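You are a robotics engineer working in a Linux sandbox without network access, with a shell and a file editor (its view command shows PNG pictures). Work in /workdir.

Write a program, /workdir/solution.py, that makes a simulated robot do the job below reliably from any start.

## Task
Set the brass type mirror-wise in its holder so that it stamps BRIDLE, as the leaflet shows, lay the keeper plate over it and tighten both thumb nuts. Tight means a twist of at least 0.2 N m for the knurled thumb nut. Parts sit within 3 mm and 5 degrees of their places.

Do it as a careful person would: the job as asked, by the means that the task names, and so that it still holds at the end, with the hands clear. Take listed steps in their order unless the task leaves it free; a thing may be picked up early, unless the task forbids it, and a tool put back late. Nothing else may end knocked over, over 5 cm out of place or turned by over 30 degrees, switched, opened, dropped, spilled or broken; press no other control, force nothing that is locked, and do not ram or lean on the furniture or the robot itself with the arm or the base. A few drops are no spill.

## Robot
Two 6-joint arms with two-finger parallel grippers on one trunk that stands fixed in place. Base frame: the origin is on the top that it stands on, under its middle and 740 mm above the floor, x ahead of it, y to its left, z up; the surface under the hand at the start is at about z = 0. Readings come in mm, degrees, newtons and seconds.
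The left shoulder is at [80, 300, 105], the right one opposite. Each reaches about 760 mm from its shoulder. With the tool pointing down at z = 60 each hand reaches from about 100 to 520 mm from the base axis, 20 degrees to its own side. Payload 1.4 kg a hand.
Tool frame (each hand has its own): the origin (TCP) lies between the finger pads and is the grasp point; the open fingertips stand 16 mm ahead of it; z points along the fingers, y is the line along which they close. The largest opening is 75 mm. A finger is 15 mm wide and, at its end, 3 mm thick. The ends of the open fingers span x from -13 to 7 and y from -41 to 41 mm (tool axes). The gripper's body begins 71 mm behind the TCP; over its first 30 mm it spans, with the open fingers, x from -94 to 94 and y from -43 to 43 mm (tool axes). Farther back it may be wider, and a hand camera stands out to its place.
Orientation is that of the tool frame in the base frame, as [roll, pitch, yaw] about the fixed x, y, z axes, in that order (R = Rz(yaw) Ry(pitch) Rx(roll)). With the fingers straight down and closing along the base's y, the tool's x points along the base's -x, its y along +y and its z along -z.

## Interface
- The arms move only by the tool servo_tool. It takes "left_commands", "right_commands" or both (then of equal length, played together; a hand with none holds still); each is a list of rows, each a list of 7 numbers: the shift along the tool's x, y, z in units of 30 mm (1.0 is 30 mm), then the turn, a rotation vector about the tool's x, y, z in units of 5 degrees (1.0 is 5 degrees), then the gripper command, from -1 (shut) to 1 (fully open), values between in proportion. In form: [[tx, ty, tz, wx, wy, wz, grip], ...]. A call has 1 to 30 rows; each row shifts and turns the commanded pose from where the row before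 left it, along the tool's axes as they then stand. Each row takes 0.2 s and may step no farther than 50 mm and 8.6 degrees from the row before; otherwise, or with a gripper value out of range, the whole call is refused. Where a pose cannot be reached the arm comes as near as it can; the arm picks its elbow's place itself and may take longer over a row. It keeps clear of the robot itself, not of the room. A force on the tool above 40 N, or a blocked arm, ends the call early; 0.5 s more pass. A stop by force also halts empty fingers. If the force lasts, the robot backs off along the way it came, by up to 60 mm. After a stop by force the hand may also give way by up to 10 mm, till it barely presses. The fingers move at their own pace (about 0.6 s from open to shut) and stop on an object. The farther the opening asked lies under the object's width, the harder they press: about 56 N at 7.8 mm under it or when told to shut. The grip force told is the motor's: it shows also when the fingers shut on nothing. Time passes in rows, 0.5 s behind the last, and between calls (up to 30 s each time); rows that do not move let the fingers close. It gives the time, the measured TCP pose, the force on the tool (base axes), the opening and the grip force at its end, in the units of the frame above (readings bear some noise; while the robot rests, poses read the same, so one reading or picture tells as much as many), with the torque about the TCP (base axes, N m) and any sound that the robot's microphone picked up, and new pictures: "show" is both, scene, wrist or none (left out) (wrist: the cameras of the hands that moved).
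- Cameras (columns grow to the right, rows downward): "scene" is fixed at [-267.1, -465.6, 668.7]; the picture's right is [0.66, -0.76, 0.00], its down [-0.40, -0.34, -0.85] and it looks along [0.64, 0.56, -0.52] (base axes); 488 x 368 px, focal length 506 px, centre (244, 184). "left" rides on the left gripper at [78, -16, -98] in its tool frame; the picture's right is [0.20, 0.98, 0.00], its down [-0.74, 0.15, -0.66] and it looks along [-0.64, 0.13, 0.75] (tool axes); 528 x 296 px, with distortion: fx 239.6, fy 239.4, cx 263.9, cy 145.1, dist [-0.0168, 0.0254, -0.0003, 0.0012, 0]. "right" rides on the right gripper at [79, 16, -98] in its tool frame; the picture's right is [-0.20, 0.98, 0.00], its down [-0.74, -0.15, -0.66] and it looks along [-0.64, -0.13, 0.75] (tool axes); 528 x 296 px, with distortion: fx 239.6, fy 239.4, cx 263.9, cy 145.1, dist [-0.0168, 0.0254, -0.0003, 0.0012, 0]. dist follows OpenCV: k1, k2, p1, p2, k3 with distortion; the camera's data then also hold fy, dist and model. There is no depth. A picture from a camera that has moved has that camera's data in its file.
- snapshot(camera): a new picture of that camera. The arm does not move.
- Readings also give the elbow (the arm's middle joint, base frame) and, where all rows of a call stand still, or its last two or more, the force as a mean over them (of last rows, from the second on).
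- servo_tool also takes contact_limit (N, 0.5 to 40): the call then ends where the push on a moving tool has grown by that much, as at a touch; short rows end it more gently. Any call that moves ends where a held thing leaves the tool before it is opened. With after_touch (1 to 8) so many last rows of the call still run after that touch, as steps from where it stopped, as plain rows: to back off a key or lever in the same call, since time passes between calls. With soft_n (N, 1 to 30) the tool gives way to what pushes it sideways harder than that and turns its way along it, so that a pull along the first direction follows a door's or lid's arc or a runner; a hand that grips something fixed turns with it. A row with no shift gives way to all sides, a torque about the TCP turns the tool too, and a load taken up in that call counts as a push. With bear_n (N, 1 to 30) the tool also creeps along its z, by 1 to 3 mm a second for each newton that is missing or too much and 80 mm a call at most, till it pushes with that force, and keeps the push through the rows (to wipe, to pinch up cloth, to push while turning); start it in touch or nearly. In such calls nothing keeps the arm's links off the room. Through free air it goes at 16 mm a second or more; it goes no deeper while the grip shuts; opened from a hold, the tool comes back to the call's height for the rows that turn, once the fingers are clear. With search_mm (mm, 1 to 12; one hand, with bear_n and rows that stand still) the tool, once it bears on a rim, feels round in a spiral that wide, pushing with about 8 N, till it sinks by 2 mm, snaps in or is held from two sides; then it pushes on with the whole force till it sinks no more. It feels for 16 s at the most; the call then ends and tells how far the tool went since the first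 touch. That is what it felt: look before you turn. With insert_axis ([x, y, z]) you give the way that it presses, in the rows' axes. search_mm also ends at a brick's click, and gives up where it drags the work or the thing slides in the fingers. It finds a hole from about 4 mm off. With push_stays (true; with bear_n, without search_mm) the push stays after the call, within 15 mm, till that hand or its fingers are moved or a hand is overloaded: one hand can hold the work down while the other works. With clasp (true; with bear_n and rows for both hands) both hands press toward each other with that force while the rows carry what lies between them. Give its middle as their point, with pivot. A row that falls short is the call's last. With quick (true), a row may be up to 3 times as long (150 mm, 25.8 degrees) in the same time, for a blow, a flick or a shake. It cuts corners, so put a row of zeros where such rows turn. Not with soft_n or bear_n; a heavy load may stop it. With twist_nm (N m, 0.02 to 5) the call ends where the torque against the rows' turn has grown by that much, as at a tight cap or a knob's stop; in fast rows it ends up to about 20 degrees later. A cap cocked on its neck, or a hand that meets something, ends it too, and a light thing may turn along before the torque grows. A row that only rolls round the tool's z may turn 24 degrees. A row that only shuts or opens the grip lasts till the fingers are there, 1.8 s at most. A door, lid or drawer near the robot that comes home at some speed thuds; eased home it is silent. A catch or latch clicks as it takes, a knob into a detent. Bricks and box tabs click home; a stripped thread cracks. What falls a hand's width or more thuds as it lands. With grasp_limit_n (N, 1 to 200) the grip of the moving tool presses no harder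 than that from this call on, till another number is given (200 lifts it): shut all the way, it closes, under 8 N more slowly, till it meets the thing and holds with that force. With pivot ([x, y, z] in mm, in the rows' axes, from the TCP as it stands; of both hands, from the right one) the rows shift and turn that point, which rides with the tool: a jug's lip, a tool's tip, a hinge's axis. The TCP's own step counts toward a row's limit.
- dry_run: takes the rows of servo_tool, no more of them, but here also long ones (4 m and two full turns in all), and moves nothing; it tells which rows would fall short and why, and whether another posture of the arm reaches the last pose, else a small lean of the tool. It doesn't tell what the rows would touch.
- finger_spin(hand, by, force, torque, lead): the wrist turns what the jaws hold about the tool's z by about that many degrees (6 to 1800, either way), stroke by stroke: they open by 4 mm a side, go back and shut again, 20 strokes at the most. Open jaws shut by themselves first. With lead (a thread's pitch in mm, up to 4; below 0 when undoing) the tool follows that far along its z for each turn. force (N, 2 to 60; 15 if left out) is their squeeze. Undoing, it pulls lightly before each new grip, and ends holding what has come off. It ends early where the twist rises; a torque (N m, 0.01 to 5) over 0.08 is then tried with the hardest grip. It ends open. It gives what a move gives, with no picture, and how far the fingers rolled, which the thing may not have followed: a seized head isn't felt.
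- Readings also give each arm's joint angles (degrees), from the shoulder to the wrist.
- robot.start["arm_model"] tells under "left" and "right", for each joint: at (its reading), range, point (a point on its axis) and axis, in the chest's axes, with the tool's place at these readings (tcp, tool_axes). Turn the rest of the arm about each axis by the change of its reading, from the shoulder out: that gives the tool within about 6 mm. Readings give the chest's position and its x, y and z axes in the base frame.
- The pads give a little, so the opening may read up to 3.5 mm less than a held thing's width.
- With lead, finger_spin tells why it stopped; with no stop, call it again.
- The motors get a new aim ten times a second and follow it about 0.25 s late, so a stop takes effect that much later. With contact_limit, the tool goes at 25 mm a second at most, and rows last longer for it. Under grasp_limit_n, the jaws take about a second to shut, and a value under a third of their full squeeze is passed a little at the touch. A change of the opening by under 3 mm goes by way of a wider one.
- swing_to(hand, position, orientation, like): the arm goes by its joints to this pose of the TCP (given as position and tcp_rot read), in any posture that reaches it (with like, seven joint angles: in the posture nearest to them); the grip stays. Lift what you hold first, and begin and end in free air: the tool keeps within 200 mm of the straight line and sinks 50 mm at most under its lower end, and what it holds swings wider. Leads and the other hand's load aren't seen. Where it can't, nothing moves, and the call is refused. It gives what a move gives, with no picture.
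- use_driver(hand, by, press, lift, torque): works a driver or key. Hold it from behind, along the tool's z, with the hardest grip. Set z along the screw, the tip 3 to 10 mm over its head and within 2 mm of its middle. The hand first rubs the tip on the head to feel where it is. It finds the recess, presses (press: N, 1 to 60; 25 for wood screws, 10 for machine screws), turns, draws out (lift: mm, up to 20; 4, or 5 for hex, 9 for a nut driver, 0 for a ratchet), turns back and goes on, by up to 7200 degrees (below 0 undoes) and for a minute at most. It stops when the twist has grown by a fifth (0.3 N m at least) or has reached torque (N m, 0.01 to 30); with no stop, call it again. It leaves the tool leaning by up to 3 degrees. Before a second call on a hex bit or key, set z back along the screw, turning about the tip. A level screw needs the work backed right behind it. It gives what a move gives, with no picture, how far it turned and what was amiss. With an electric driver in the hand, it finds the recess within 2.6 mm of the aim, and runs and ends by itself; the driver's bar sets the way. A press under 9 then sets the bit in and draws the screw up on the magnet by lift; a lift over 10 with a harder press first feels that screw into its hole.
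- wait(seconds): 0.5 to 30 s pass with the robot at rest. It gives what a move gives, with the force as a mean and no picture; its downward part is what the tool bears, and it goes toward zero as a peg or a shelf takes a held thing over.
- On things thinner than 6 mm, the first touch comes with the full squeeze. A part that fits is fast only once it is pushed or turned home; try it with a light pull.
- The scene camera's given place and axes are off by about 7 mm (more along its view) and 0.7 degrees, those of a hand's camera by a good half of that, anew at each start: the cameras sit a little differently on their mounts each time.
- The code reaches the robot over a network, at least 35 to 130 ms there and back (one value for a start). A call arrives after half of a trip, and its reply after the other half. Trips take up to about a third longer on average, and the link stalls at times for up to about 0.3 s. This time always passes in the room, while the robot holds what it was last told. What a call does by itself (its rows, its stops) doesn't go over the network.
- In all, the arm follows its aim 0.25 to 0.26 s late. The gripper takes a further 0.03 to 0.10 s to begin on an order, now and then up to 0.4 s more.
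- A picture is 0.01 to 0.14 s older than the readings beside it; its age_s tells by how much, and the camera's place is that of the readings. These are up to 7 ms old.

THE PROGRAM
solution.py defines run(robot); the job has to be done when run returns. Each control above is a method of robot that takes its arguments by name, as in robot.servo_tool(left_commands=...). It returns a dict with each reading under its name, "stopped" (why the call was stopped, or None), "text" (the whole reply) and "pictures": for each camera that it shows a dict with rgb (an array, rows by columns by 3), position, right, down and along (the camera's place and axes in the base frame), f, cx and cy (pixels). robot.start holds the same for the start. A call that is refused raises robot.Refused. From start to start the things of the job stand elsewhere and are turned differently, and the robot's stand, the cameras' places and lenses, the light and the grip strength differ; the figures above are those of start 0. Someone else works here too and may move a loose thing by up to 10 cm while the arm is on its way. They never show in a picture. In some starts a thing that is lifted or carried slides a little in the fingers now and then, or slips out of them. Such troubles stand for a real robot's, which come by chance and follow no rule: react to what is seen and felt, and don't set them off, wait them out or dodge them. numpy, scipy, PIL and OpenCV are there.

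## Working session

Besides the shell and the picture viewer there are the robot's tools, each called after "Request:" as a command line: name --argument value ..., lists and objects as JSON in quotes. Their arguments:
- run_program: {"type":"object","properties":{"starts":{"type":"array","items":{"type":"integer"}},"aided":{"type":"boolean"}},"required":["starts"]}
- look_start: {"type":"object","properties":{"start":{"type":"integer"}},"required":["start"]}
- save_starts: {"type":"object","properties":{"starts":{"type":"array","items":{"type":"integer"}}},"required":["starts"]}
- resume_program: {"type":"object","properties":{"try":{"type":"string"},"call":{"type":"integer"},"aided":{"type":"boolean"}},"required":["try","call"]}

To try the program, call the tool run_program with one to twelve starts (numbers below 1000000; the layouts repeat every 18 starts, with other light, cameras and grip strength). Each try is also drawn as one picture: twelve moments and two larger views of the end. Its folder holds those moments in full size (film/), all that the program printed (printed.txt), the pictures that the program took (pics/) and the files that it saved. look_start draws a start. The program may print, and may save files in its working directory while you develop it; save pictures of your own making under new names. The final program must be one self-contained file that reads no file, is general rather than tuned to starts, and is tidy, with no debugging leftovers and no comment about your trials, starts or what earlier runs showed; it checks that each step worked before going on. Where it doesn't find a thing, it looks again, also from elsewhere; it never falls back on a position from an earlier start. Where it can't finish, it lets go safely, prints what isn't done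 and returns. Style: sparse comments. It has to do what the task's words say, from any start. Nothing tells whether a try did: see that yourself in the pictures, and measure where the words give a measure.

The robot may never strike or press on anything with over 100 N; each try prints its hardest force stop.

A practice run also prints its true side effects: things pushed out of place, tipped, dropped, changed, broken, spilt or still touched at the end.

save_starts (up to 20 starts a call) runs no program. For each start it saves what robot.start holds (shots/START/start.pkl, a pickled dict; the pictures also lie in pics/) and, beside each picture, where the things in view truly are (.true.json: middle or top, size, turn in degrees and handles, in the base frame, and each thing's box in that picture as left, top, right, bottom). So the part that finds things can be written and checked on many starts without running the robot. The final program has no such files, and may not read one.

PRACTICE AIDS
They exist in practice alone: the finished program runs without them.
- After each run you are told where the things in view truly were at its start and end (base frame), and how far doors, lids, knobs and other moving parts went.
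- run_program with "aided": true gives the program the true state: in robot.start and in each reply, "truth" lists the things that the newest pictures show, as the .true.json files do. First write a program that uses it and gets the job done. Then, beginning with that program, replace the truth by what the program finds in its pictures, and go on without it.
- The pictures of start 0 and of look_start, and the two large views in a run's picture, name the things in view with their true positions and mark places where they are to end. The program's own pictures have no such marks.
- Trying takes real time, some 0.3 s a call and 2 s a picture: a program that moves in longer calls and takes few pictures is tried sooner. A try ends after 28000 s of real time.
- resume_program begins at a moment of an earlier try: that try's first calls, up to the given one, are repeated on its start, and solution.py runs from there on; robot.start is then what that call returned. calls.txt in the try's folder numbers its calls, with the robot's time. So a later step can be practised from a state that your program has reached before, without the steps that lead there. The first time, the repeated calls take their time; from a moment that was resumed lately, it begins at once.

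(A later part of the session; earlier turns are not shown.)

```bash
cd /workdir; ls; wc -l src/*.py dev/*.py; nproc; cat src/a_geom.py src/b_shapes.py
```

```text
dev
lay.py
pics
runs
shots
solution.py
src
start0
   182 src/a_geom.py
   195 src/b_shapes.py
   277 src/c_vision.py
   355 src/d_world.py
   259 src/e_arm.py
   304 src/f_job.py
   268 src/g_steps.py
    72 dev/base.py
     6 dev/build.py
   115 dev/fit0.py
    40 dev/kin0.py
    43 dev/lib.py
    13 dev/mont.py
     8 dev/mp.py
    23 dev/rp.py
    14 dev/t1.py
    13 dev/t10.py
    30 dev/t11.py
    11 dev/t12.py
    13 dev/t13.py
     6 dev/t14.py
    11 dev/t15.py
     7 dev/t16.py
    50 dev/t2.py
    19 dev/t3.py
    25 dev/t4.py
    18 dev/t5.py
    50 dev/t6.py
    10 dev/t7.py
    17 dev/t8.py
    23 dev/t9.py
    32 dev/vis0.py
   122 dev/wrap.py
    16 dev/x1.py
    23 dev/x2.py
    23 dev/x3.py
     9 dev/x4.py
    27 dev/x5.py
    22 dev/x6.py
    64 dev/x7.py
  2815 total
2
"""Sets the brass type mirror-wise in its holder, lays the keeper plate over it and tightens both thumb nuts.

The hand cameras fit models of the parts to their pictures. One Kalman filter keeps the parts' poses together with
each arm's kinematic errors, so the arms calibrate themselves as they work. Lengths are in mm, angles in degrees.
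"""
import functools
import itertools

import cv2
import numpy as np
from scipy.spatial.transform import Rotation

WORD = 'BRIDLE'


class Setback(Exception):
    """A step did not work; the job takes stock and goes on."""


# ---------------------------------------------------------------- geometry

norm = np.linalg.norm
UP, DOWN = np.array([0, 0, 1.]), np.diag([-1., 1., -1.])


def rot(axis, angle):
    c, s = np.cos(np.radians(angle)), np.sin(np.radians(angle))
    i, j = {'x': (1, 2), 'y': (2, 0), 'z': (0, 1)}[axis]
    R = np.eye(3)
    R[i, i], R[i, j], R[j, i], R[j, j] = c, -s, s, c
    return R


def pose(p=(0, 0, 0), R=np.eye(3)):
    T = np.eye(4)
    T[:3, :3], T[:3, 3] = R, p
    return T


def inv(T):
    return pose(-T[:3, :3].T @ T[:3, 3], T[:3, :3].T)


def carry(T, points):
    return np.asarray(points, float) @ T[:3, :3].T + T[:3, 3]


def turn(vector):
    return cv2.Rodrigues(np.radians(np.asarray(vector, float)))[0]


def turn_of(T):
    return np.degrees(Rotation.from_matrix(T[:3, :3]).as_rotvec())


def twist(d):
    return pose(d[:3], turn(d[3:]))


def twist_of(T):
    return np.r_[T[:3, 3], turn_of(T)]


def adjoint(T):
    R, A = T[:3, :3], np.zeros((6, 6))
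    A[:3, :3], A[3:, 3:], A[:3, 3:] = R, R, np.radians(np.cross(T[:3, 3], R.T).T)
    return A


def shifted(T, by):
    return pose(T[:3, 3] + by, T[:3, :3])


def raised(T, dz):
    return shifted(T, (0, 0, dz))


def swung(T, R, centre):
    return pose(centre + R @ (T[:3, 3] - centre), R @ T[:3, :3])


def heading(T):
    return np.degrees(np.arctan2(T[1, 0], T[0, 0]))


def flat(x, y, z, yaw):
    return pose((x, y, z), rot('z', yaw))


def wrap(angle):
    return (angle + 180) % 360 - 180


def grid(*axes):
    return np.stack(np.meshgrid(*axes, indexing='ij'), -1).reshape(-1, len(axes)).astype(float)


# ---------------------------------------------------------------- arm kinematics

Q_MIN = np.array([-148., -88, 2, -88, 2, -118])
Q_MAX = np.array([173., 118, 175, 88, 178, 118])
Q_HOME = np.array([0., 26, 75, 80, 90, 0])
Q_PARK = np.array([-25., -8, 102, 78, 90, 0])
SHOULDER, UPPER_ARM, FOREARM, WRIST = 20., 264., np.array([245., 0, 60]), np.array([0, 0, -74.])
TOOL_OFFSET = np.array([44., 0, 166.3])


def arm_base(side):
    return np.array([60., 300 * side, 105])


def links(q, side):
    """Elbow point, wrist frame and tool frame; side is 1 for the left arm and -1 for the right."""
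    plane = rot('z', -side * q[0])
    elbow = arm_base(side) + plane @ ((SHOULDER, 0, 0) + rot('y', q[1])[:, 2] * UPPER_ARM)
    pitch = plane @ rot('y', q[1] + q[2] + q[3] - 180)
    wrist = elbow + plane @ rot('y', q[1] + q[2] - 90) @ FOREARM + pitch @ WRIST
    R = pitch @ rot('x', side * (q[4] - 90)) @ rot('z', side * q[5]) @ DOWN
    return elbow, pose(wrist, pitch), pose(wrist + R @ TOOL_OFFSET, R)


def forward(q, side):
    return links(q, side)[2]


def inverse(T, side):
    wrist = T[:3, 3] - T[:3, :3] @ TOOL_OFFSET - arm_base(side)
    azimuth = np.degrees(np.arctan2(wrist[1], wrist[0]))
    M = rot('z', -azimuth) @ T[:3, :3] @ DOWN
    pitch, roll, spin = np.degrees([np.arctan2(M[0, 2], M[2, 2]), np.arcsin(np.clip(-M[1, 2], -1, 1)),
                                    np.arctan2(M[1, 0], M[1, 1])])
    tip = np.array([np.hypot(*wrist[:2]) - SHOULDER, 0, wrist[2]]) - rot('y', pitch) @ WRIST
    fore = norm(FOREARM)
    cosine = (tip @ tip - UPPER_ARM ** 2 - fore ** 2) / (2 * UPPER_ARM * fore)
    if abs(cosine) > 1:
        return None
    bend = np.arccos(cosine)
    q2 = np.degrees(np.arctan2(tip[0], tip[2]) - np.arctan2(fore * np.sin(bend), UPPER_ARM + fore * cosine))
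    q3 = np.degrees(bend + np.arctan2(FOREARM[2], FOREARM[0]))
    return np.array([-side * azimuth, q2, q3, pitch + 180 - q2 - q3, 90 + side * roll, side * spin])


def in_range(q, margin):
    return q is not None and (q > Q_MIN + margin).all() and (q < Q_MAX - margin).all() and q[2] > 26 + margin


ARM_DOUBT = np.r_[1, 1, 1, 3, 3, 3, 5, 5, 5, .5, .5, 1, 1, .7, .7, 3, 3, 5, .35, .35, .35, .6, .6, .6, .2, .2, .2]
MOUNT, PLAY = slice(15, 21), slice(21, 27)


class Calibration:
    """An arm's errors: joint offsets, shift and tilt of its base, sag, the camera's mount, and local play."""

    def __init__(self, side, drawn_mount, errors):
        self.side, self.drawn_mount, self.errors = side, drawn_mount, errors
        home, moved = (forward(Q_HOME + dq, side)[:3, 3] for dq in (0, errors[:6]))
        self.base = swung(pose(errors[6:9] + home - moved), turn((*errors[9:11], 0)), home)
        self.mount, self.play = drawn_mount @ twist(errors[MOUNT]), twist(errors[PLAY])

    def changed(self, by):
        return Calibration(self.side, self.drawn_mount, self.errors + by)

    def offsets(self, q):
        upper, fore, pitch, roll = np.sin(np.radians([q[1], q[1] + q[2] - 14, q[1:4].sum() - 180, q[4] - 90]))
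        return self.errors[:6] + np.r_[0, self.errors[11:15] * (upper + fore / 2 - .9, fore - 1, pitch, roll), 0]

    def tool(self, q):
        return self.base @ forward(q + self.offsets(q), self.side) @ self.play

    def camera(self, q):
        return self.tool(q) @ self.mount

    def joints(self, T, margin=3.0):
        """The joint readings that put the true tool at T, or None."""
        q = inverse(inv(self.base) @ T @ inv(self.play), self.side)
        if q is not None:
            q = q - self.offsets(q - self.errors[:6])
        return q if in_range(q, margin) else None

    def camera_slopes(self, q):
        back = inv(self.camera(q))
        return np.array([twist_of(back @ self.changed(.01 * d).camera(q)) / .01 for d in np.eye(len(self.errors))]).T
# ---------------------------------------------------------------- shapes of the parts

BOARD, BOARD_CENTRE, BOARD_SIZE = 9.0, np.array([0, 35]), np.array([400, 280])
POCKET_FLOOR, POCKET_RIM, PLATE_SEAT, STUD_TOP, TYPE_TOP = 10.0, 19.2, 19.8, 37.0, 44.0
PLATE_REST, PLATE_THICK, STUD_SPACING = 9.5, 8.0, 100.0
NUT_START, NUT_SEAT, PITCH = 34.0, 28.0, 1.0
LEAFLET_LEAN = 62


def line(a, b, step=2.0, trim=1.0):
    """Edge samples: rows of point and direction."""
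    a, b = np.array(a, float), np.array(b, float)
    length = norm(b - a)
    n = max(1, round((length - 2 * trim) / step))
    along = trim + (np.arange(n) + .5) / n * (length - 2 * trim)
    return np.c_[a + np.outer(along / length, b - a), np.tile((b - a) / length, (n, 1))]


def frame(x, y, z, step=2.0, trim=1.0):
    corners = [(x, y, z), (-x, y, z), (-x, -y, z), (x, -y, z)]
    return [line(corners[i - 1], corners[i], step, trim) for i in range(4)]


def posts(x, y, z0, z1, step=2.0):
    return [line((a * x, b * y, z0), (a * x, b * y, z1), step) for a in (1, -1) for b in (1, -1)]


def ring(x, z, radius, n):
    t = np.arange(n) * 2 * np.pi / n
    return np.c_[x + radius * np.cos(t), radius * np.sin(t), np.full(n, z), -np.sin(t), np.cos(t), np.zeros(n)]


def box(x, y, z0, z1, at=0.0):
    return (at - x, -y, z0), (at + x, y, z1)


def walls(outer, inner, z0, z1):
    (X, Y), (x, y) = outer, inner
    return [((x, -Y, z0), (X, Y, z1)), ((-X, -Y, z0), (-x, Y, z1)),
            ((-X, y, z0), (X, Y, z1)), ((-X, -Y, z0), (X, -y, z1))]


class Shape:
    """Edges to look for and boxes that fill the part; cylinders are (x, radius, bottom, top, with rims)."""

    def __init__(self, edges, boxes, cylinders=(), step=10):
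        self.edges, self.boxes, self.cylinders = np.vstack(edges), np.array(boxes, float), cylinders
        self.lo, self.hi = self.boxes[:, 0].min(0), self.boxes[:, 1].max(0)
        self.centre = (self.lo + self.hi) / 2
        self.points = np.vstack([grid(*[np.linspace(a, b, 2 + int((b - a) // step)) for a, b in zip(*corners)])
                                 for corners in self.boxes])

    def outline(self, eye):
        rows = [self.edges]
        for x, radius, z0, z1, rims in self.cylinders:
            away = eye[:2] - (x, 0)
            spread = np.arccos(min(1, radius / (norm(away) + 1e-6)))
            for t in np.arctan2(away[1], away[0]) + np.array([spread, -spread]):
                foot = (x + radius * np.cos(t), radius * np.sin(t))
                rows.append(line((*foot, z0), (*foot, z1)))
            if rims:
                near, far = (z0, z1) if eye[2] > z1 else (z1, z0)
                rim = ring(x, far, radius, 44)
                rim[((rim[:, :2] - (x, 0)) * (eye[:2] - rim[:, :2])).sum(1) > 0, 2] = near
                rows.append(rim)
        rows = np.vstack(rows)
        return rows[~self.hides(rows[:, :3], eye, -0.45)]

    def hides(self, points, eye, grow):
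        ray = eye - points
        ray[np.abs(ray) < 1e-6] = 1e-6
        a = (self.boxes[:, None, 0] - grow - points) / ray
        b = (self.boxes[:, None, 1] + grow - points) / ray
        enter, leave = np.minimum(a, b).max(2), np.maximum(a, b).min(2)
        return ((leave > np.maximum(enter, 0)) & (enter < 1)).any(0)

    def distance(self, points):
        out = np.maximum(self.boxes[:, None, 0] - points, points - self.boxes[:, None, 1])
        return (norm(np.maximum(out, 0), axis=2) + np.minimum(out.max(2), 0)).min(0)


def bow(x, top, bottom, width):
    """A bowl that leaves the stem at top and comes back to it at bottom."""
    t = np.linspace(0, np.pi, 13)
    arc = np.c_[x - width * np.sin(t), (top + bottom) / 2 + (top - bottom) / 2 * np.cos(t)]
    return [(5.8, top), *arc, (5.8, bottom)]


STEM = [(5.8, -7.2), (5.8, 7.2)]
STROKES = {
    'B': [STEM, bow(.5, 7.2, .4, 4.9), bow(-.5, .4, -7.2, 5.1)],
    'R': [STEM, bow(0, 7.2, -.5, 5), [(-.6, -1.2), (-5.5, -7)]],
    'I': [[(0, -7.2), (0, 7.2)], [(-2.9, 7.2), (2.9, 7.2)], [(-2.9, -7.2), (2.9, -7.2)]],
    'D': [STEM, bow(1, 7.2, -7.2, 6.7)],
    'L': [STEM, [(5.8, -7.2), (-5.7, -7.2)]],
    'E': [STEM, [(5.8, 7.2), (-5.7, 7.2)], [(5.8, 0), (-2.8, 0)], [(5.8, -7.2), (-5.7, -7.2)]],
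    'H': [STEM, [(-5.8, -7.2), (-5.8, 7.2)], [(-5.8, 0), (5.8, 0)]],
    'P': [STEM, bow(-.5, 7.2, -1.2, 5.2)],
    'T': [[(0, -7.2), (0, 7.2)], [(-5.8, 7.2), (5.8, 7.2)]],
}
FACE_HEIGHT, FACE_PITCH = 33.7, 0.65
FACE_X, FACE_Y = np.arange(-13, 14) * FACE_PITCH, np.arange(-14, 15) * FACE_PITCH


def draw_letter(strokes):
    """The mirrored letter at 10 pixels a millimetre, centred on pixel 110."""
    image = np.zeros((221, 221), np.uint8)
    for stroke in strokes:
        for a, b in zip(np.array(stroke[:-1], float), np.array(stroke[1:], float)):
            d = (b - a) / norm(b - a) * 1.4
            n, cap = np.array([-d[1], d[0]]), d if norm(b - a) > 3 else d / 3
            corners = np.array([a - cap + n, b + cap + n, b + cap - n, a - cap - n])
            cv2.fillConvexPoly(image, np.round(corners * 10 + 110).astype(np.int32), 1)
    return image


def letter_edges(image):
    rows = []
    for contour in cv2.findContours(image, cv2.RETR_LIST, cv2.CHAIN_APPROX_NONE)[0]:
        p = (contour[:, 0] - 110) / 10
        d = np.roll(p, -6, 0) - np.roll(p, 6, 0)
        keep = np.flatnonzero(norm(d, axis=1) > 1.15)[::20]
        rows += [(*p[i], FACE_HEIGHT, *(d[i] / norm(d[i])), 0) for i in keep]
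    return np.array(rows)


def letter_template(image):
    soft = cv2.GaussianBlur(image.astype(np.float32), (0, 0), 6)
    return soft[np.ix_(np.round(FACE_Y * 10 + 110).astype(int), np.round(FACE_X * 10 + 110).astype(int))]


def block_shape(extra=()):
    x, y, shoulder, neck, face = 9.8, 15.8, 9.7, 10.8, 31.5
    edges = frame(x, y, 0) + frame(x, neck, face) + posts(x, neck, shoulder, face) + posts(x, y, 0, shoulder)
    for s in (1, -1):
        edges += [line((-x, s * y, shoulder), (x, s * y, shoulder))]
        edges += [line((a, s * neck, shoulder), (a, s * y, shoulder)) for a in (x, -x)]
    return Shape(edges + list(extra), [box(10, 16, 0, 9.8), box(10, 11, 0, 31.6), box(7, 8, 0, 33.8)], step=12)


LETTERS = {name: draw_letter(strokes) for name, strokes in STROKES.items()}
TEMPLATES = {name: letter_template(image) for name, image in LETTERS.items()}
BLOCKS = {name: block_shape([letter_edges(image)]) for name, image in LETTERS.items()}
PLAIN_BLOCK = block_shape()
BLOCK_RESTS = [pose((*-(R @ PLAIN_BLOCK.centre)[:2], -(PLAIN_BLOCK.points @ R[2]).min()), R)
               for R in (np.eye(3), rot('y', 90), rot('x', 102.8), rot('x', 180))]
HOLDER = Shape(frame(118, 28.9, POCKET_RIM, 3) + frame(118, 28.9, 0, 4) + posts(118, 28.9, 0, POCKET_RIM)
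               + frame(61.5, 16.75, POCKET_RIM, 3) + frame(61.5, 16.75, POCKET_FLOOR, 4),
               [box(118, 29, 0, POCKET_FLOOR)] + walls((118, 29), (61.5, 16.75), 0, POCKET_RIM)
               + [box(2.1, 2.1, 0, STUD_TOP, x) for x in (STUD_SPACING, -STUD_SPACING)],
               [(x, 2.8, POCKET_RIM + 1, STUD_TOP - 2, False) for x in (STUD_SPACING, -STUD_SPACING)], step=30)
PLATE = Shape(frame(115.75, 22.6, 7.9, 3, 6) + frame(115.75, 22.6, 0, 3, 6) + frame(62.3, 12.7, 7.9, 3)
              + frame(62.3, 12.7, 0, 3) + [ring(x, 7.9, 4.3, 14) for x in (STUD_SPACING, -STUD_SPACING)],
              walls((116, 22.9), (62.3, 12.6), 0, PLATE_THICK), step=20)
RESTS = Shape([edge + (x, 0, 0, 0, 0, 0) for x in (80, -80) for z in (0, 9.8) for edge in frame(6, 30, z, 3)],
              [box(6, 30, 0, 9.8, x) for x in (80, -80)], step=20)
NUT = Shape([ring(0, 11.5, 3.1, 10)], [box(12.3, 4, 0, 11.6), box(4, 12.3, 0, 11.6), box(9.1, 9.1, 0, 11.6)],
            [(0, 13, 0, 11.5, True)], step=30)
LEAFLET = Shape([line((-210, 2, 0), (210, 2, 0), 6)] + [line((x, 2, 0), (x, 200, 0), 6) for x in (210, -210)],
                [((-210, 0, -130), (210, 297, 0))], step=500)
POLE = Shape([line((0, 0, 0), (0, 0, 9))], [box(50, 50, 0, 100), box(30, 30, 0, 600)], step=500)

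# The hand in the tool frame. A finger's section at each z: its back edge in x and its thickness.
FINGERTIP = 16.0
FINGER = [(FINGERTIP, -7, 2.6), (8, -14, 4.1), (0, -21, 5.5), (-11, -30, 7.5), (-26, -43, 14), (-42, -62, 20.6),
          (-53, -94, 26), (-66, -94, 26)]


def finger_points(opening, side, sections):
    return np.array([(x, side * (opening / 2 + y), z) for z, back, thick in sections
                     for x in np.linspace(back, 7, 2 + int((7 - back) // (6 if z > -20 else 20))) for y in (0, thick)])


@functools.lru_cache(None)
def hand_points(opening):
    z, back, thick = np.array(FINGER[::-1]).T
    sections = [(h, np.interp(h, z, back), np.interp(h, z, thick)) for h in (*range(16, -21, -4), -30, -42, -53)]
    return np.vstack([finger_points(opening, side, sections) for side in (1, -1)])


def arm_balls(q, side):
    """Balls (centre, radius) round the forearm, the wrist, the hand's body and its camera."""
    elbow, wrist, T = links(q, side)
    hand = [(-44, 0, -130), *grid((-64, -20), (-30, 30), (-85,)), (80, -16 * side, -98), (30, 0, -115)]
    return np.c_[np.r_[np.linspace(elbow, carry(wrist, -WRIST), 5)[:-1] + (0, 0, 20),
                       carry(wrist, [(0, 0, 0), (45, 0, 0), (35, 0, 45), -WRIST]), carry(T, hand)],
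                 (55,) * 4 + (44,) * 4 + (42, 33, 33, 33, 33, 28, 25)]


def finger_shape(opening):
    rows = np.vstack([line((7, 2.63, 16), (7, 7.48, -10.8), 2.5), line((7, 7.48, -10.8), (7, 20.57, -42), 2.5, 3),
                      line((7, 0, 16), (-6.8, 0, 16)), line((-6.8, 0, 16), (-53.2, 2.5, -38), 4, 3),
                      line((7, 0, 16), (7, 2.63, 16), .8, .5)])
    rows[:, 1] += opening / 2
    return Shape([rows, rows * (1, -1, 1, 1, -1, 1)], [box(.1, .1, 0, .1)])
```

```bash
cd /workdir; cat src/c_vision.py
```

```text
# ---------------------------------------------------------------- pictures

class Lens:
    def __init__(self, picture):
        self.size = np.array(picture['rgb'].shape[1::-1])
        self.f = np.array([picture['f'], picture.get('fy', picture['f'])])
        self.centre = np.array([picture['cx'], picture['cy']]) - .5
        self.dist = np.array(picture.get('dist', np.zeros(5)), float)

    def project(self, points):
        z = np.maximum(points[..., 2], 1)
        x, y = points[..., 0] / z, points[..., 1] / z
        r = np.minimum(x * x + y * y, 2)
        k1, k2, p1, p2, k3 = self.dist
        gain = 1 + r * (k1 + r * (k2 + r * k3))
        u = x * gain + 2 * p1 * x * y + p2 * (r + 2 * x * x)
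        v = y * gain + 2 * p2 * x * y + p1 * (r + 2 * y * y)
        return np.clip(np.stack([u, v], -1) * self.f + self.centre, -5000, 5000)

    def ray(self, uv):
        K = np.array([[self.f[0], 0, self.centre[0]], [0, self.f[1], self.centre[1]], [0, 0, 1]])
        return np.r_[cv2.undistortPoints(np.array(uv, float).reshape(1, 1, 2), K, self.dist).ravel(), 1]

    def blank(self):
        return np.zeros(self.size[::-1], np.uint8)

    def fill(self, mask, points):
        hull = cv2.convexHull(np.round(self.project(points)).astype(np.int32))
        return cv2.fillConvexPoly(mask, hull, 1)

    def silhouette(self, shape, M):
        mask = self.blank()
        for lo, hi in shape.boxes:
            points = carry(M, grid(*np.linspace(lo, hi, 2 + int(max(hi - lo) // 30)).T))
            points = points[points[:, 2] > .4 * norm(points, axis=1)]
            if len(points):
                self.fill(mask, points)
        return mask

    def hand_mask(self, mount, opening, margin):
        mask, to_camera = self.blank(), inv(mount)
        for side, sections in itertools.product((1, -1), (FINGER[:4], FINGER[3:])):
            self.fill(mask, carry(to_camera, finger_points(opening, side, sections)))
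        self.fill(mask, carry(to_camera, grid((-94, 8), (-45, 45), (-69, -85))))
        self.fill(mask, carry(to_camera, grid((-94, -50), (-55, 55), (-62, -85))))
        return grown(mask, margin)

    def sees(self, points, mask, border=2):
        uv = self.project(points)
        inside = (points[..., 2] > 30) & (uv > border).all(-1) & (uv < self.size - 1 - border).all(-1)
        i = np.clip(np.round(uv), 0, self.size - 1).astype(int)
        return inside & (mask[i[..., 1], i[..., 0]] == 0)


def grown(mask, pixels):
    return cv2.dilate(mask, cv2.getStructuringElement(cv2.MORPH_ELLIPSE, (2 * pixels + 1,) * 2))


def sample(image, uv):
    uv = uv.astype(np.float32)
    return cv2.remap(image, uv[..., 0], uv[..., 1], cv2.INTER_LINEAR, borderMode=cv2.BORDER_REPLICATE)


class View(Lens):
    """One picture, with its pixels sorted by colour against that of the board's wood."""

    def __init__(self, picture):
        super().__init__(picture)
        rgb = picture['rgb'].astype(np.float32)
        self.image = np.sqrt(rgb / 255 + .01)
        self.light = rgb[..., :2].mean(2)
        red, green, blue = np.moveaxis(cv2.GaussianBlur(rgb, (0, 0), .8) + 8, 2, 0)
        warmth, yellow = np.log(red / blue), np.log(green / blue)
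        wood = (warmth > .3) & (warmth < 1) & (yellow > .6 * warmth)
        if wood.sum() < 2000:
            wood = green >= np.median(green)
        wood &= green >= np.percentile(green[wood], 50)
        warmth, yellow = warmth - np.median(warmth[wood]), yellow - np.median(yellow[wood])
        self.shade = green / np.median(green[wood])
        self.grey = warmth < -.2
        self.brass = (yellow > .27) & (warmth > .3)
        self.wood = (np.abs(warmth - .03) < .2) & (yellow > -.12) & (self.shade > .45)
        self.mask = self.blank()
        self.tensors = {}

    def tensor(self, blur):
        if blur not in self.tensors:
            soft = cv2.GaussianBlur(self.image, (0, 0), .6)
            gx, gy = cv2.Sobel(soft, -1, 1, 0) / 8, cv2.Sobel(soft, -1, 0, 1) / 8
            t = np.dstack([(gx * gx).sum(2), (gx * gy).sum(2), (gy * gy).sum(2)])
            t /= (t[..., :1] + t[..., 2:] + .025 ** 2)
            self.tensors[blur] = cv2.GaussianBlur(t, (0, 0), blur)
        return self.tensors[blur]

    def edge_offsets(self, uv, normal, reach):
        """Distance along each normal to the likeliest edge, and how clear that edge is."""
        s = np.arange(-reach - 1, reach + 1.01, .25)
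        tangent = normal[:, ::-1] * (1, -1)
        across = uv[:, None] + s[:, None] * normal[:, None]
        profile = sum(sample(self.image, across + k * tangent[:, None]) for k in (-1, 0, 1)) / 3
        slope, s = norm(profile[:, 6:] - profile[:, :-6], axis=2), s[4:-4]
        peak = (slope[:, 1:-1] >= slope[:, :-2]) & (slope[:, 1:-1] > slope[:, 2:])
        score = peak * np.minimum(slope[:, 1:-1], .25) * np.exp(-.5 * (s / (.6 * reach)) ** 2)
        best, rows = score.argmax(1), np.arange(len(uv))
        a, b, c = (slope[rows, best + k] for k in range(3))
        fraction = np.clip(.5 * (a - c) / np.minimum(a - 2 * b + c, -1e-9), -1, 1)
        return s[best] + .25 * fraction, np.clip((b - .03) / .1, 0, 1) * (score.max(1) > 0)

    def face(self, M, xs=FACE_X, ys=FACE_Y):
        """A block's lettered face seen square on, and which of it is in sight."""
        x, y = np.meshgrid(xs, ys)
        points = carry(M, np.dstack([x, y, np.full_like(x, FACE_HEIGHT)]))
        return sample(self.light, self.project(points)), self.sees(points, self.mask)


class Fit:
    """Fits a shape's edges to a picture. M takes the shape to the camera; cov is M's prior, in the shape's frame."""

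    def __init__(self, view, shape, M, cov, blockers=()):
        self.view, self.shape, self.prior, self.blockers = view, shape, M, blockers
        self.cov = cov + 1e-6 * np.eye(6)
        self.M, self.support, self.count = M, 0.0, 0

    def edges(self, M):
        """Visible samples: pixel, normal, and pixel motion for each freedom of the pose."""
        rows = self.shape.outline(inv(M)[:3, 3])
        points = carry(M, rows[:, :3])
        keep = self.view.sees(points, self.view.mask)
        for shape, N in self.blockers:
            if keep.any():
                back = inv(N)
                keep[keep] = ~shape.hides(carry(back, points[keep]), back[:3, 3], .8)
        rows, points = rows[keep], points[keep]
        uv = self.view.project(points)
        tangent = self.view.project(points + .5 * rows[:, 3:] @ M[:3, :3].T) - uv
        length = norm(tangent, axis=1)
        normal = tangent[:, ::-1] * (-1, 1) / (length[:, None] + 1e-9)
        slope = np.zeros((len(uv), 2, 3))
        slope[:, 0, 0] = slope[:, 1, 1] = 1
        slope[:, :, 2] = -points[:, :2] / points[:, 2:]
        slope = slope * (self.view.f[0] / points[:, 2])[:, None, None] @ M[:3, :3]
        motion = np.concatenate([slope, np.radians(np.cross(rows[:, None, :3], slope))], 2)
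        keep = length * points[:, 2] / self.view.f[0] > .12
        return uv[keep], normal[keep], motion[keep]

    def search(self, M, cov, seed):
        """Cross-entropy search for the pose whose edges best match the picture's."""
        rng = np.random.default_rng(seed)
        for _ in range(7):
            uv, normal, motion = self.edges(M)
            if len(uv) < 12:
                break
            some = rng.permutation(len(uv))[:160]
            uv, normal, motion = uv[some], normal[some], motion[some]
            draws = rng.standard_normal((1200, 6)) @ np.linalg.cholesky(cov + 1e-6 * np.eye(6)).T
            moved = np.einsum('nij,hj->hni', motion, draws)
            spread = (moved * normal).sum(2).std()
            if spread < 1.0:
                break
            t = sample(self.view.tensor(3.0 if spread > 7 else 1.6 if spread > 3 else .8), uv + moved)
            nx, ny = normal.T
            score = ((t[..., 0] - t[..., 2]) * (nx * nx - ny * ny) + 4 * t[..., 1] * nx * ny).mean(1)
            best = draws[np.argsort(-score)[:14]]
            mean = np.average(best, 0, 1 / np.arange(1, 15))
            M, cov = M @ twist(mean), .7 * np.cov((best - mean).T) + .06 * cov
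        return M

    def refine(self, M, reaches=(4, 3, 2, 2, 1.5, 1.5)):
        stiffness = np.linalg.inv(self.cov)
        self.support = self.count = 0
        for reach in reaches:
            uv, normal, motion = self.edges(M)
            if len(uv) < 12:
                self.support = self.count = 0
                return self
            offset, clear = self.view.edge_offsets(uv, normal, reach)
            J, away, step = np.einsum('ni,nij->nj', normal, motion), twist_of(inv(self.prior) @ M), np.zeros(6)
            for _ in range(3):
                weight = clear / (1 + ((offset - J @ step) / (reach / 3)) ** 2)
                step = np.linalg.solve(J.T @ (J * weight[:, None]) + stiffness,
                                       J.T @ (weight * offset) - stiffness @ away)
            M, miss = M @ twist(step), offset - J @ step
            self.M, self.count = M, len(uv)
            self.support = np.mean(np.minimum(1, 2 * clear) * np.exp(-(miss / .9) ** 2))
            Q, self.A = np.linalg.qr(J * np.sqrt(weight)[:, None])
            self.b = Q.T @ (np.sqrt(weight) * miss)
        away = twist_of(inv(self.prior) @ M)
        self.surprise = away @ stiffness @ away
        return self

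    def best(self, tries=2):
        """Refines from the prior and, unless that fits well, from searches round it; keeps the best outcome."""
        outcomes = []
        for seed in range(tries + 1):
            start = self.search(self.prior, self.cov, seed) if seed else self.prior
            if (seed == 0 or start is not self.prior) and self.refine(start).count:
                outcomes.append((self.support - .003 * min(self.surprise, 30), dict(vars(self))))
                if self.support > .85:
                    break
        if outcomes:
            vars(self).update(max(outcomes, key=lambda outcome: outcome[0])[1])
        return self


def read_letter(view, M):
    """Match of each letter with a block's face, upright and upside down; empty if too little of it is in sight."""
    face, seen = view.face(M)
    if seen.mean() < .55 or inv(M)[2, 3] - FACE_HEIGHT < .5 * norm(M[:3, 3]):
        return {}
    face = face[seen] - face[seen].mean()
    scores = {}
    for name, template in TEMPLATES.items():
        for spin, t in ((0, template), (180, template[::-1, ::-1])):
            t = t[seen] - t[seen].mean()
            scores[name, spin] = face @ t / (norm(face) * norm(t) + 1e-6)
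    return scores


def find_letter(view, M, span=20, yaws=range(0, 360, 10)):
    """Searches the plane round an upright block's pose for lettered faces: (score, letter, pose), best first."""
    half = round(span / FACE_PITCH)
    xs, ys = np.arange(-13 - half, 14 + half) * FACE_PITCH, np.arange(-14 - half, 15 + half) * FACE_PITCH
    best = {}
    for yaw in yaws:
        N = M @ pose(R=rot('z', yaw))
        face, seen = view.face(N, xs, ys)
        shape = TEMPLATES['B'].shape
        whole = cv2.matchTemplate(seen.astype(np.float32), np.ones(shape, np.float32), cv2.TM_CCORR) > .93 * np.prod(shape)
        for name, template in TEMPLATES.items():
            match = cv2.matchTemplate(face, template, cv2.TM_CCOEFF_NORMED) * whole
            _, score, _, (i, j) = cv2.minMaxLoc(match)
            if score > best.get(name, (0,))[0]:
                best[name] = score, name, N @ pose(((i - half) * FACE_PITCH, (j - half) * FACE_PITCH, 0))
    return sorted(best.values(), key=lambda found: -found[0])


def outline_match(view, M, blob):
    """How well a block's brass sides cover a blob when laid over its middle, and the pixels they had to move."""
    brass, face = view.silhouette(PLAIN_BLOCK, M), view.blank()
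    if inv(M)[2, 3] > FACE_HEIGHT:
        view.fill(face, carry(M, grid((-10, 10), (-11, 11), (32,))))
    rows, columns = np.nonzero(brass & ~face)
    if not len(rows):
        return 0, np.zeros(2)
    shift = np.round(np.mean(np.nonzero(blob), 1) - (rows.mean(), columns.mean())).astype(int)
    brass, counts = np.roll(brass, shift, (0, 1)) > 0, np.roll(face, shift, (0, 1)) == 0
    return (brass & blob & counts).sum() / ((brass | blob) & counts).sum(), shift[::-1]


def find_slab(view, camera, mask, height, inside, outside, yaws, cell=2.5):
    """Searches a level plane for grey patches inside and none outside, each (x0, x1, y0, y1): (score, pose)."""
    xs, ys = np.arange(60, 720, cell), np.arange(-420, 640, cell)
    x, y = np.meshgrid(xs, ys)
    points = carry(inv(camera), np.dstack([x, y, np.full_like(x, height)]))
    seen = view.sees(points, mask) & (points[..., 2] < 520)
    vote = (2 * sample(view.grey.astype(np.float32), view.project(points)) - 1) * seen
    half = int(np.abs(outside).max() * 1.1 / cell)
    offsets = np.dstack(np.meshgrid(*[np.arange(-half, half + 1) * cell] * 2))
    best = 0.0, None
    for yaw in yaws:
        u, v = np.moveaxis(offsets @ rot('z', yaw)[:2, :2], 2, 0)
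        kernel = np.zeros(u.shape, np.float32)
        for sign, patches in ((1, inside), (-1, outside)):
            for x0, x1, y0, y1 in patches:
                patch = (u >= x0) & (u <= x1) & (v >= y0) & (v <= y1)
                kernel += sign * patch / (2 * patch.sum() * len(patches))
        _, score, _, (i, j) = cv2.minMaxLoc(cv2.filter2D(vote.astype(np.float32), -1, kernel, borderType=cv2.BORDER_CONSTANT))
        if score > best[0]:
            best = score, flat(xs[i], ys[j], height, yaw)
    return best


def blobs(mask, least):
    n, labels, stats, centres = cv2.connectedComponentsWithStats(mask.astype(np.uint8))
    found = [(labels == i, stats[i, cv2.CC_STAT_AREA], centres[i]) for i in range(1, n)
             if stats[i, cv2.CC_STAT_AREA] >= least]
    return sorted(found, key=lambda blob: -blob[1])
```

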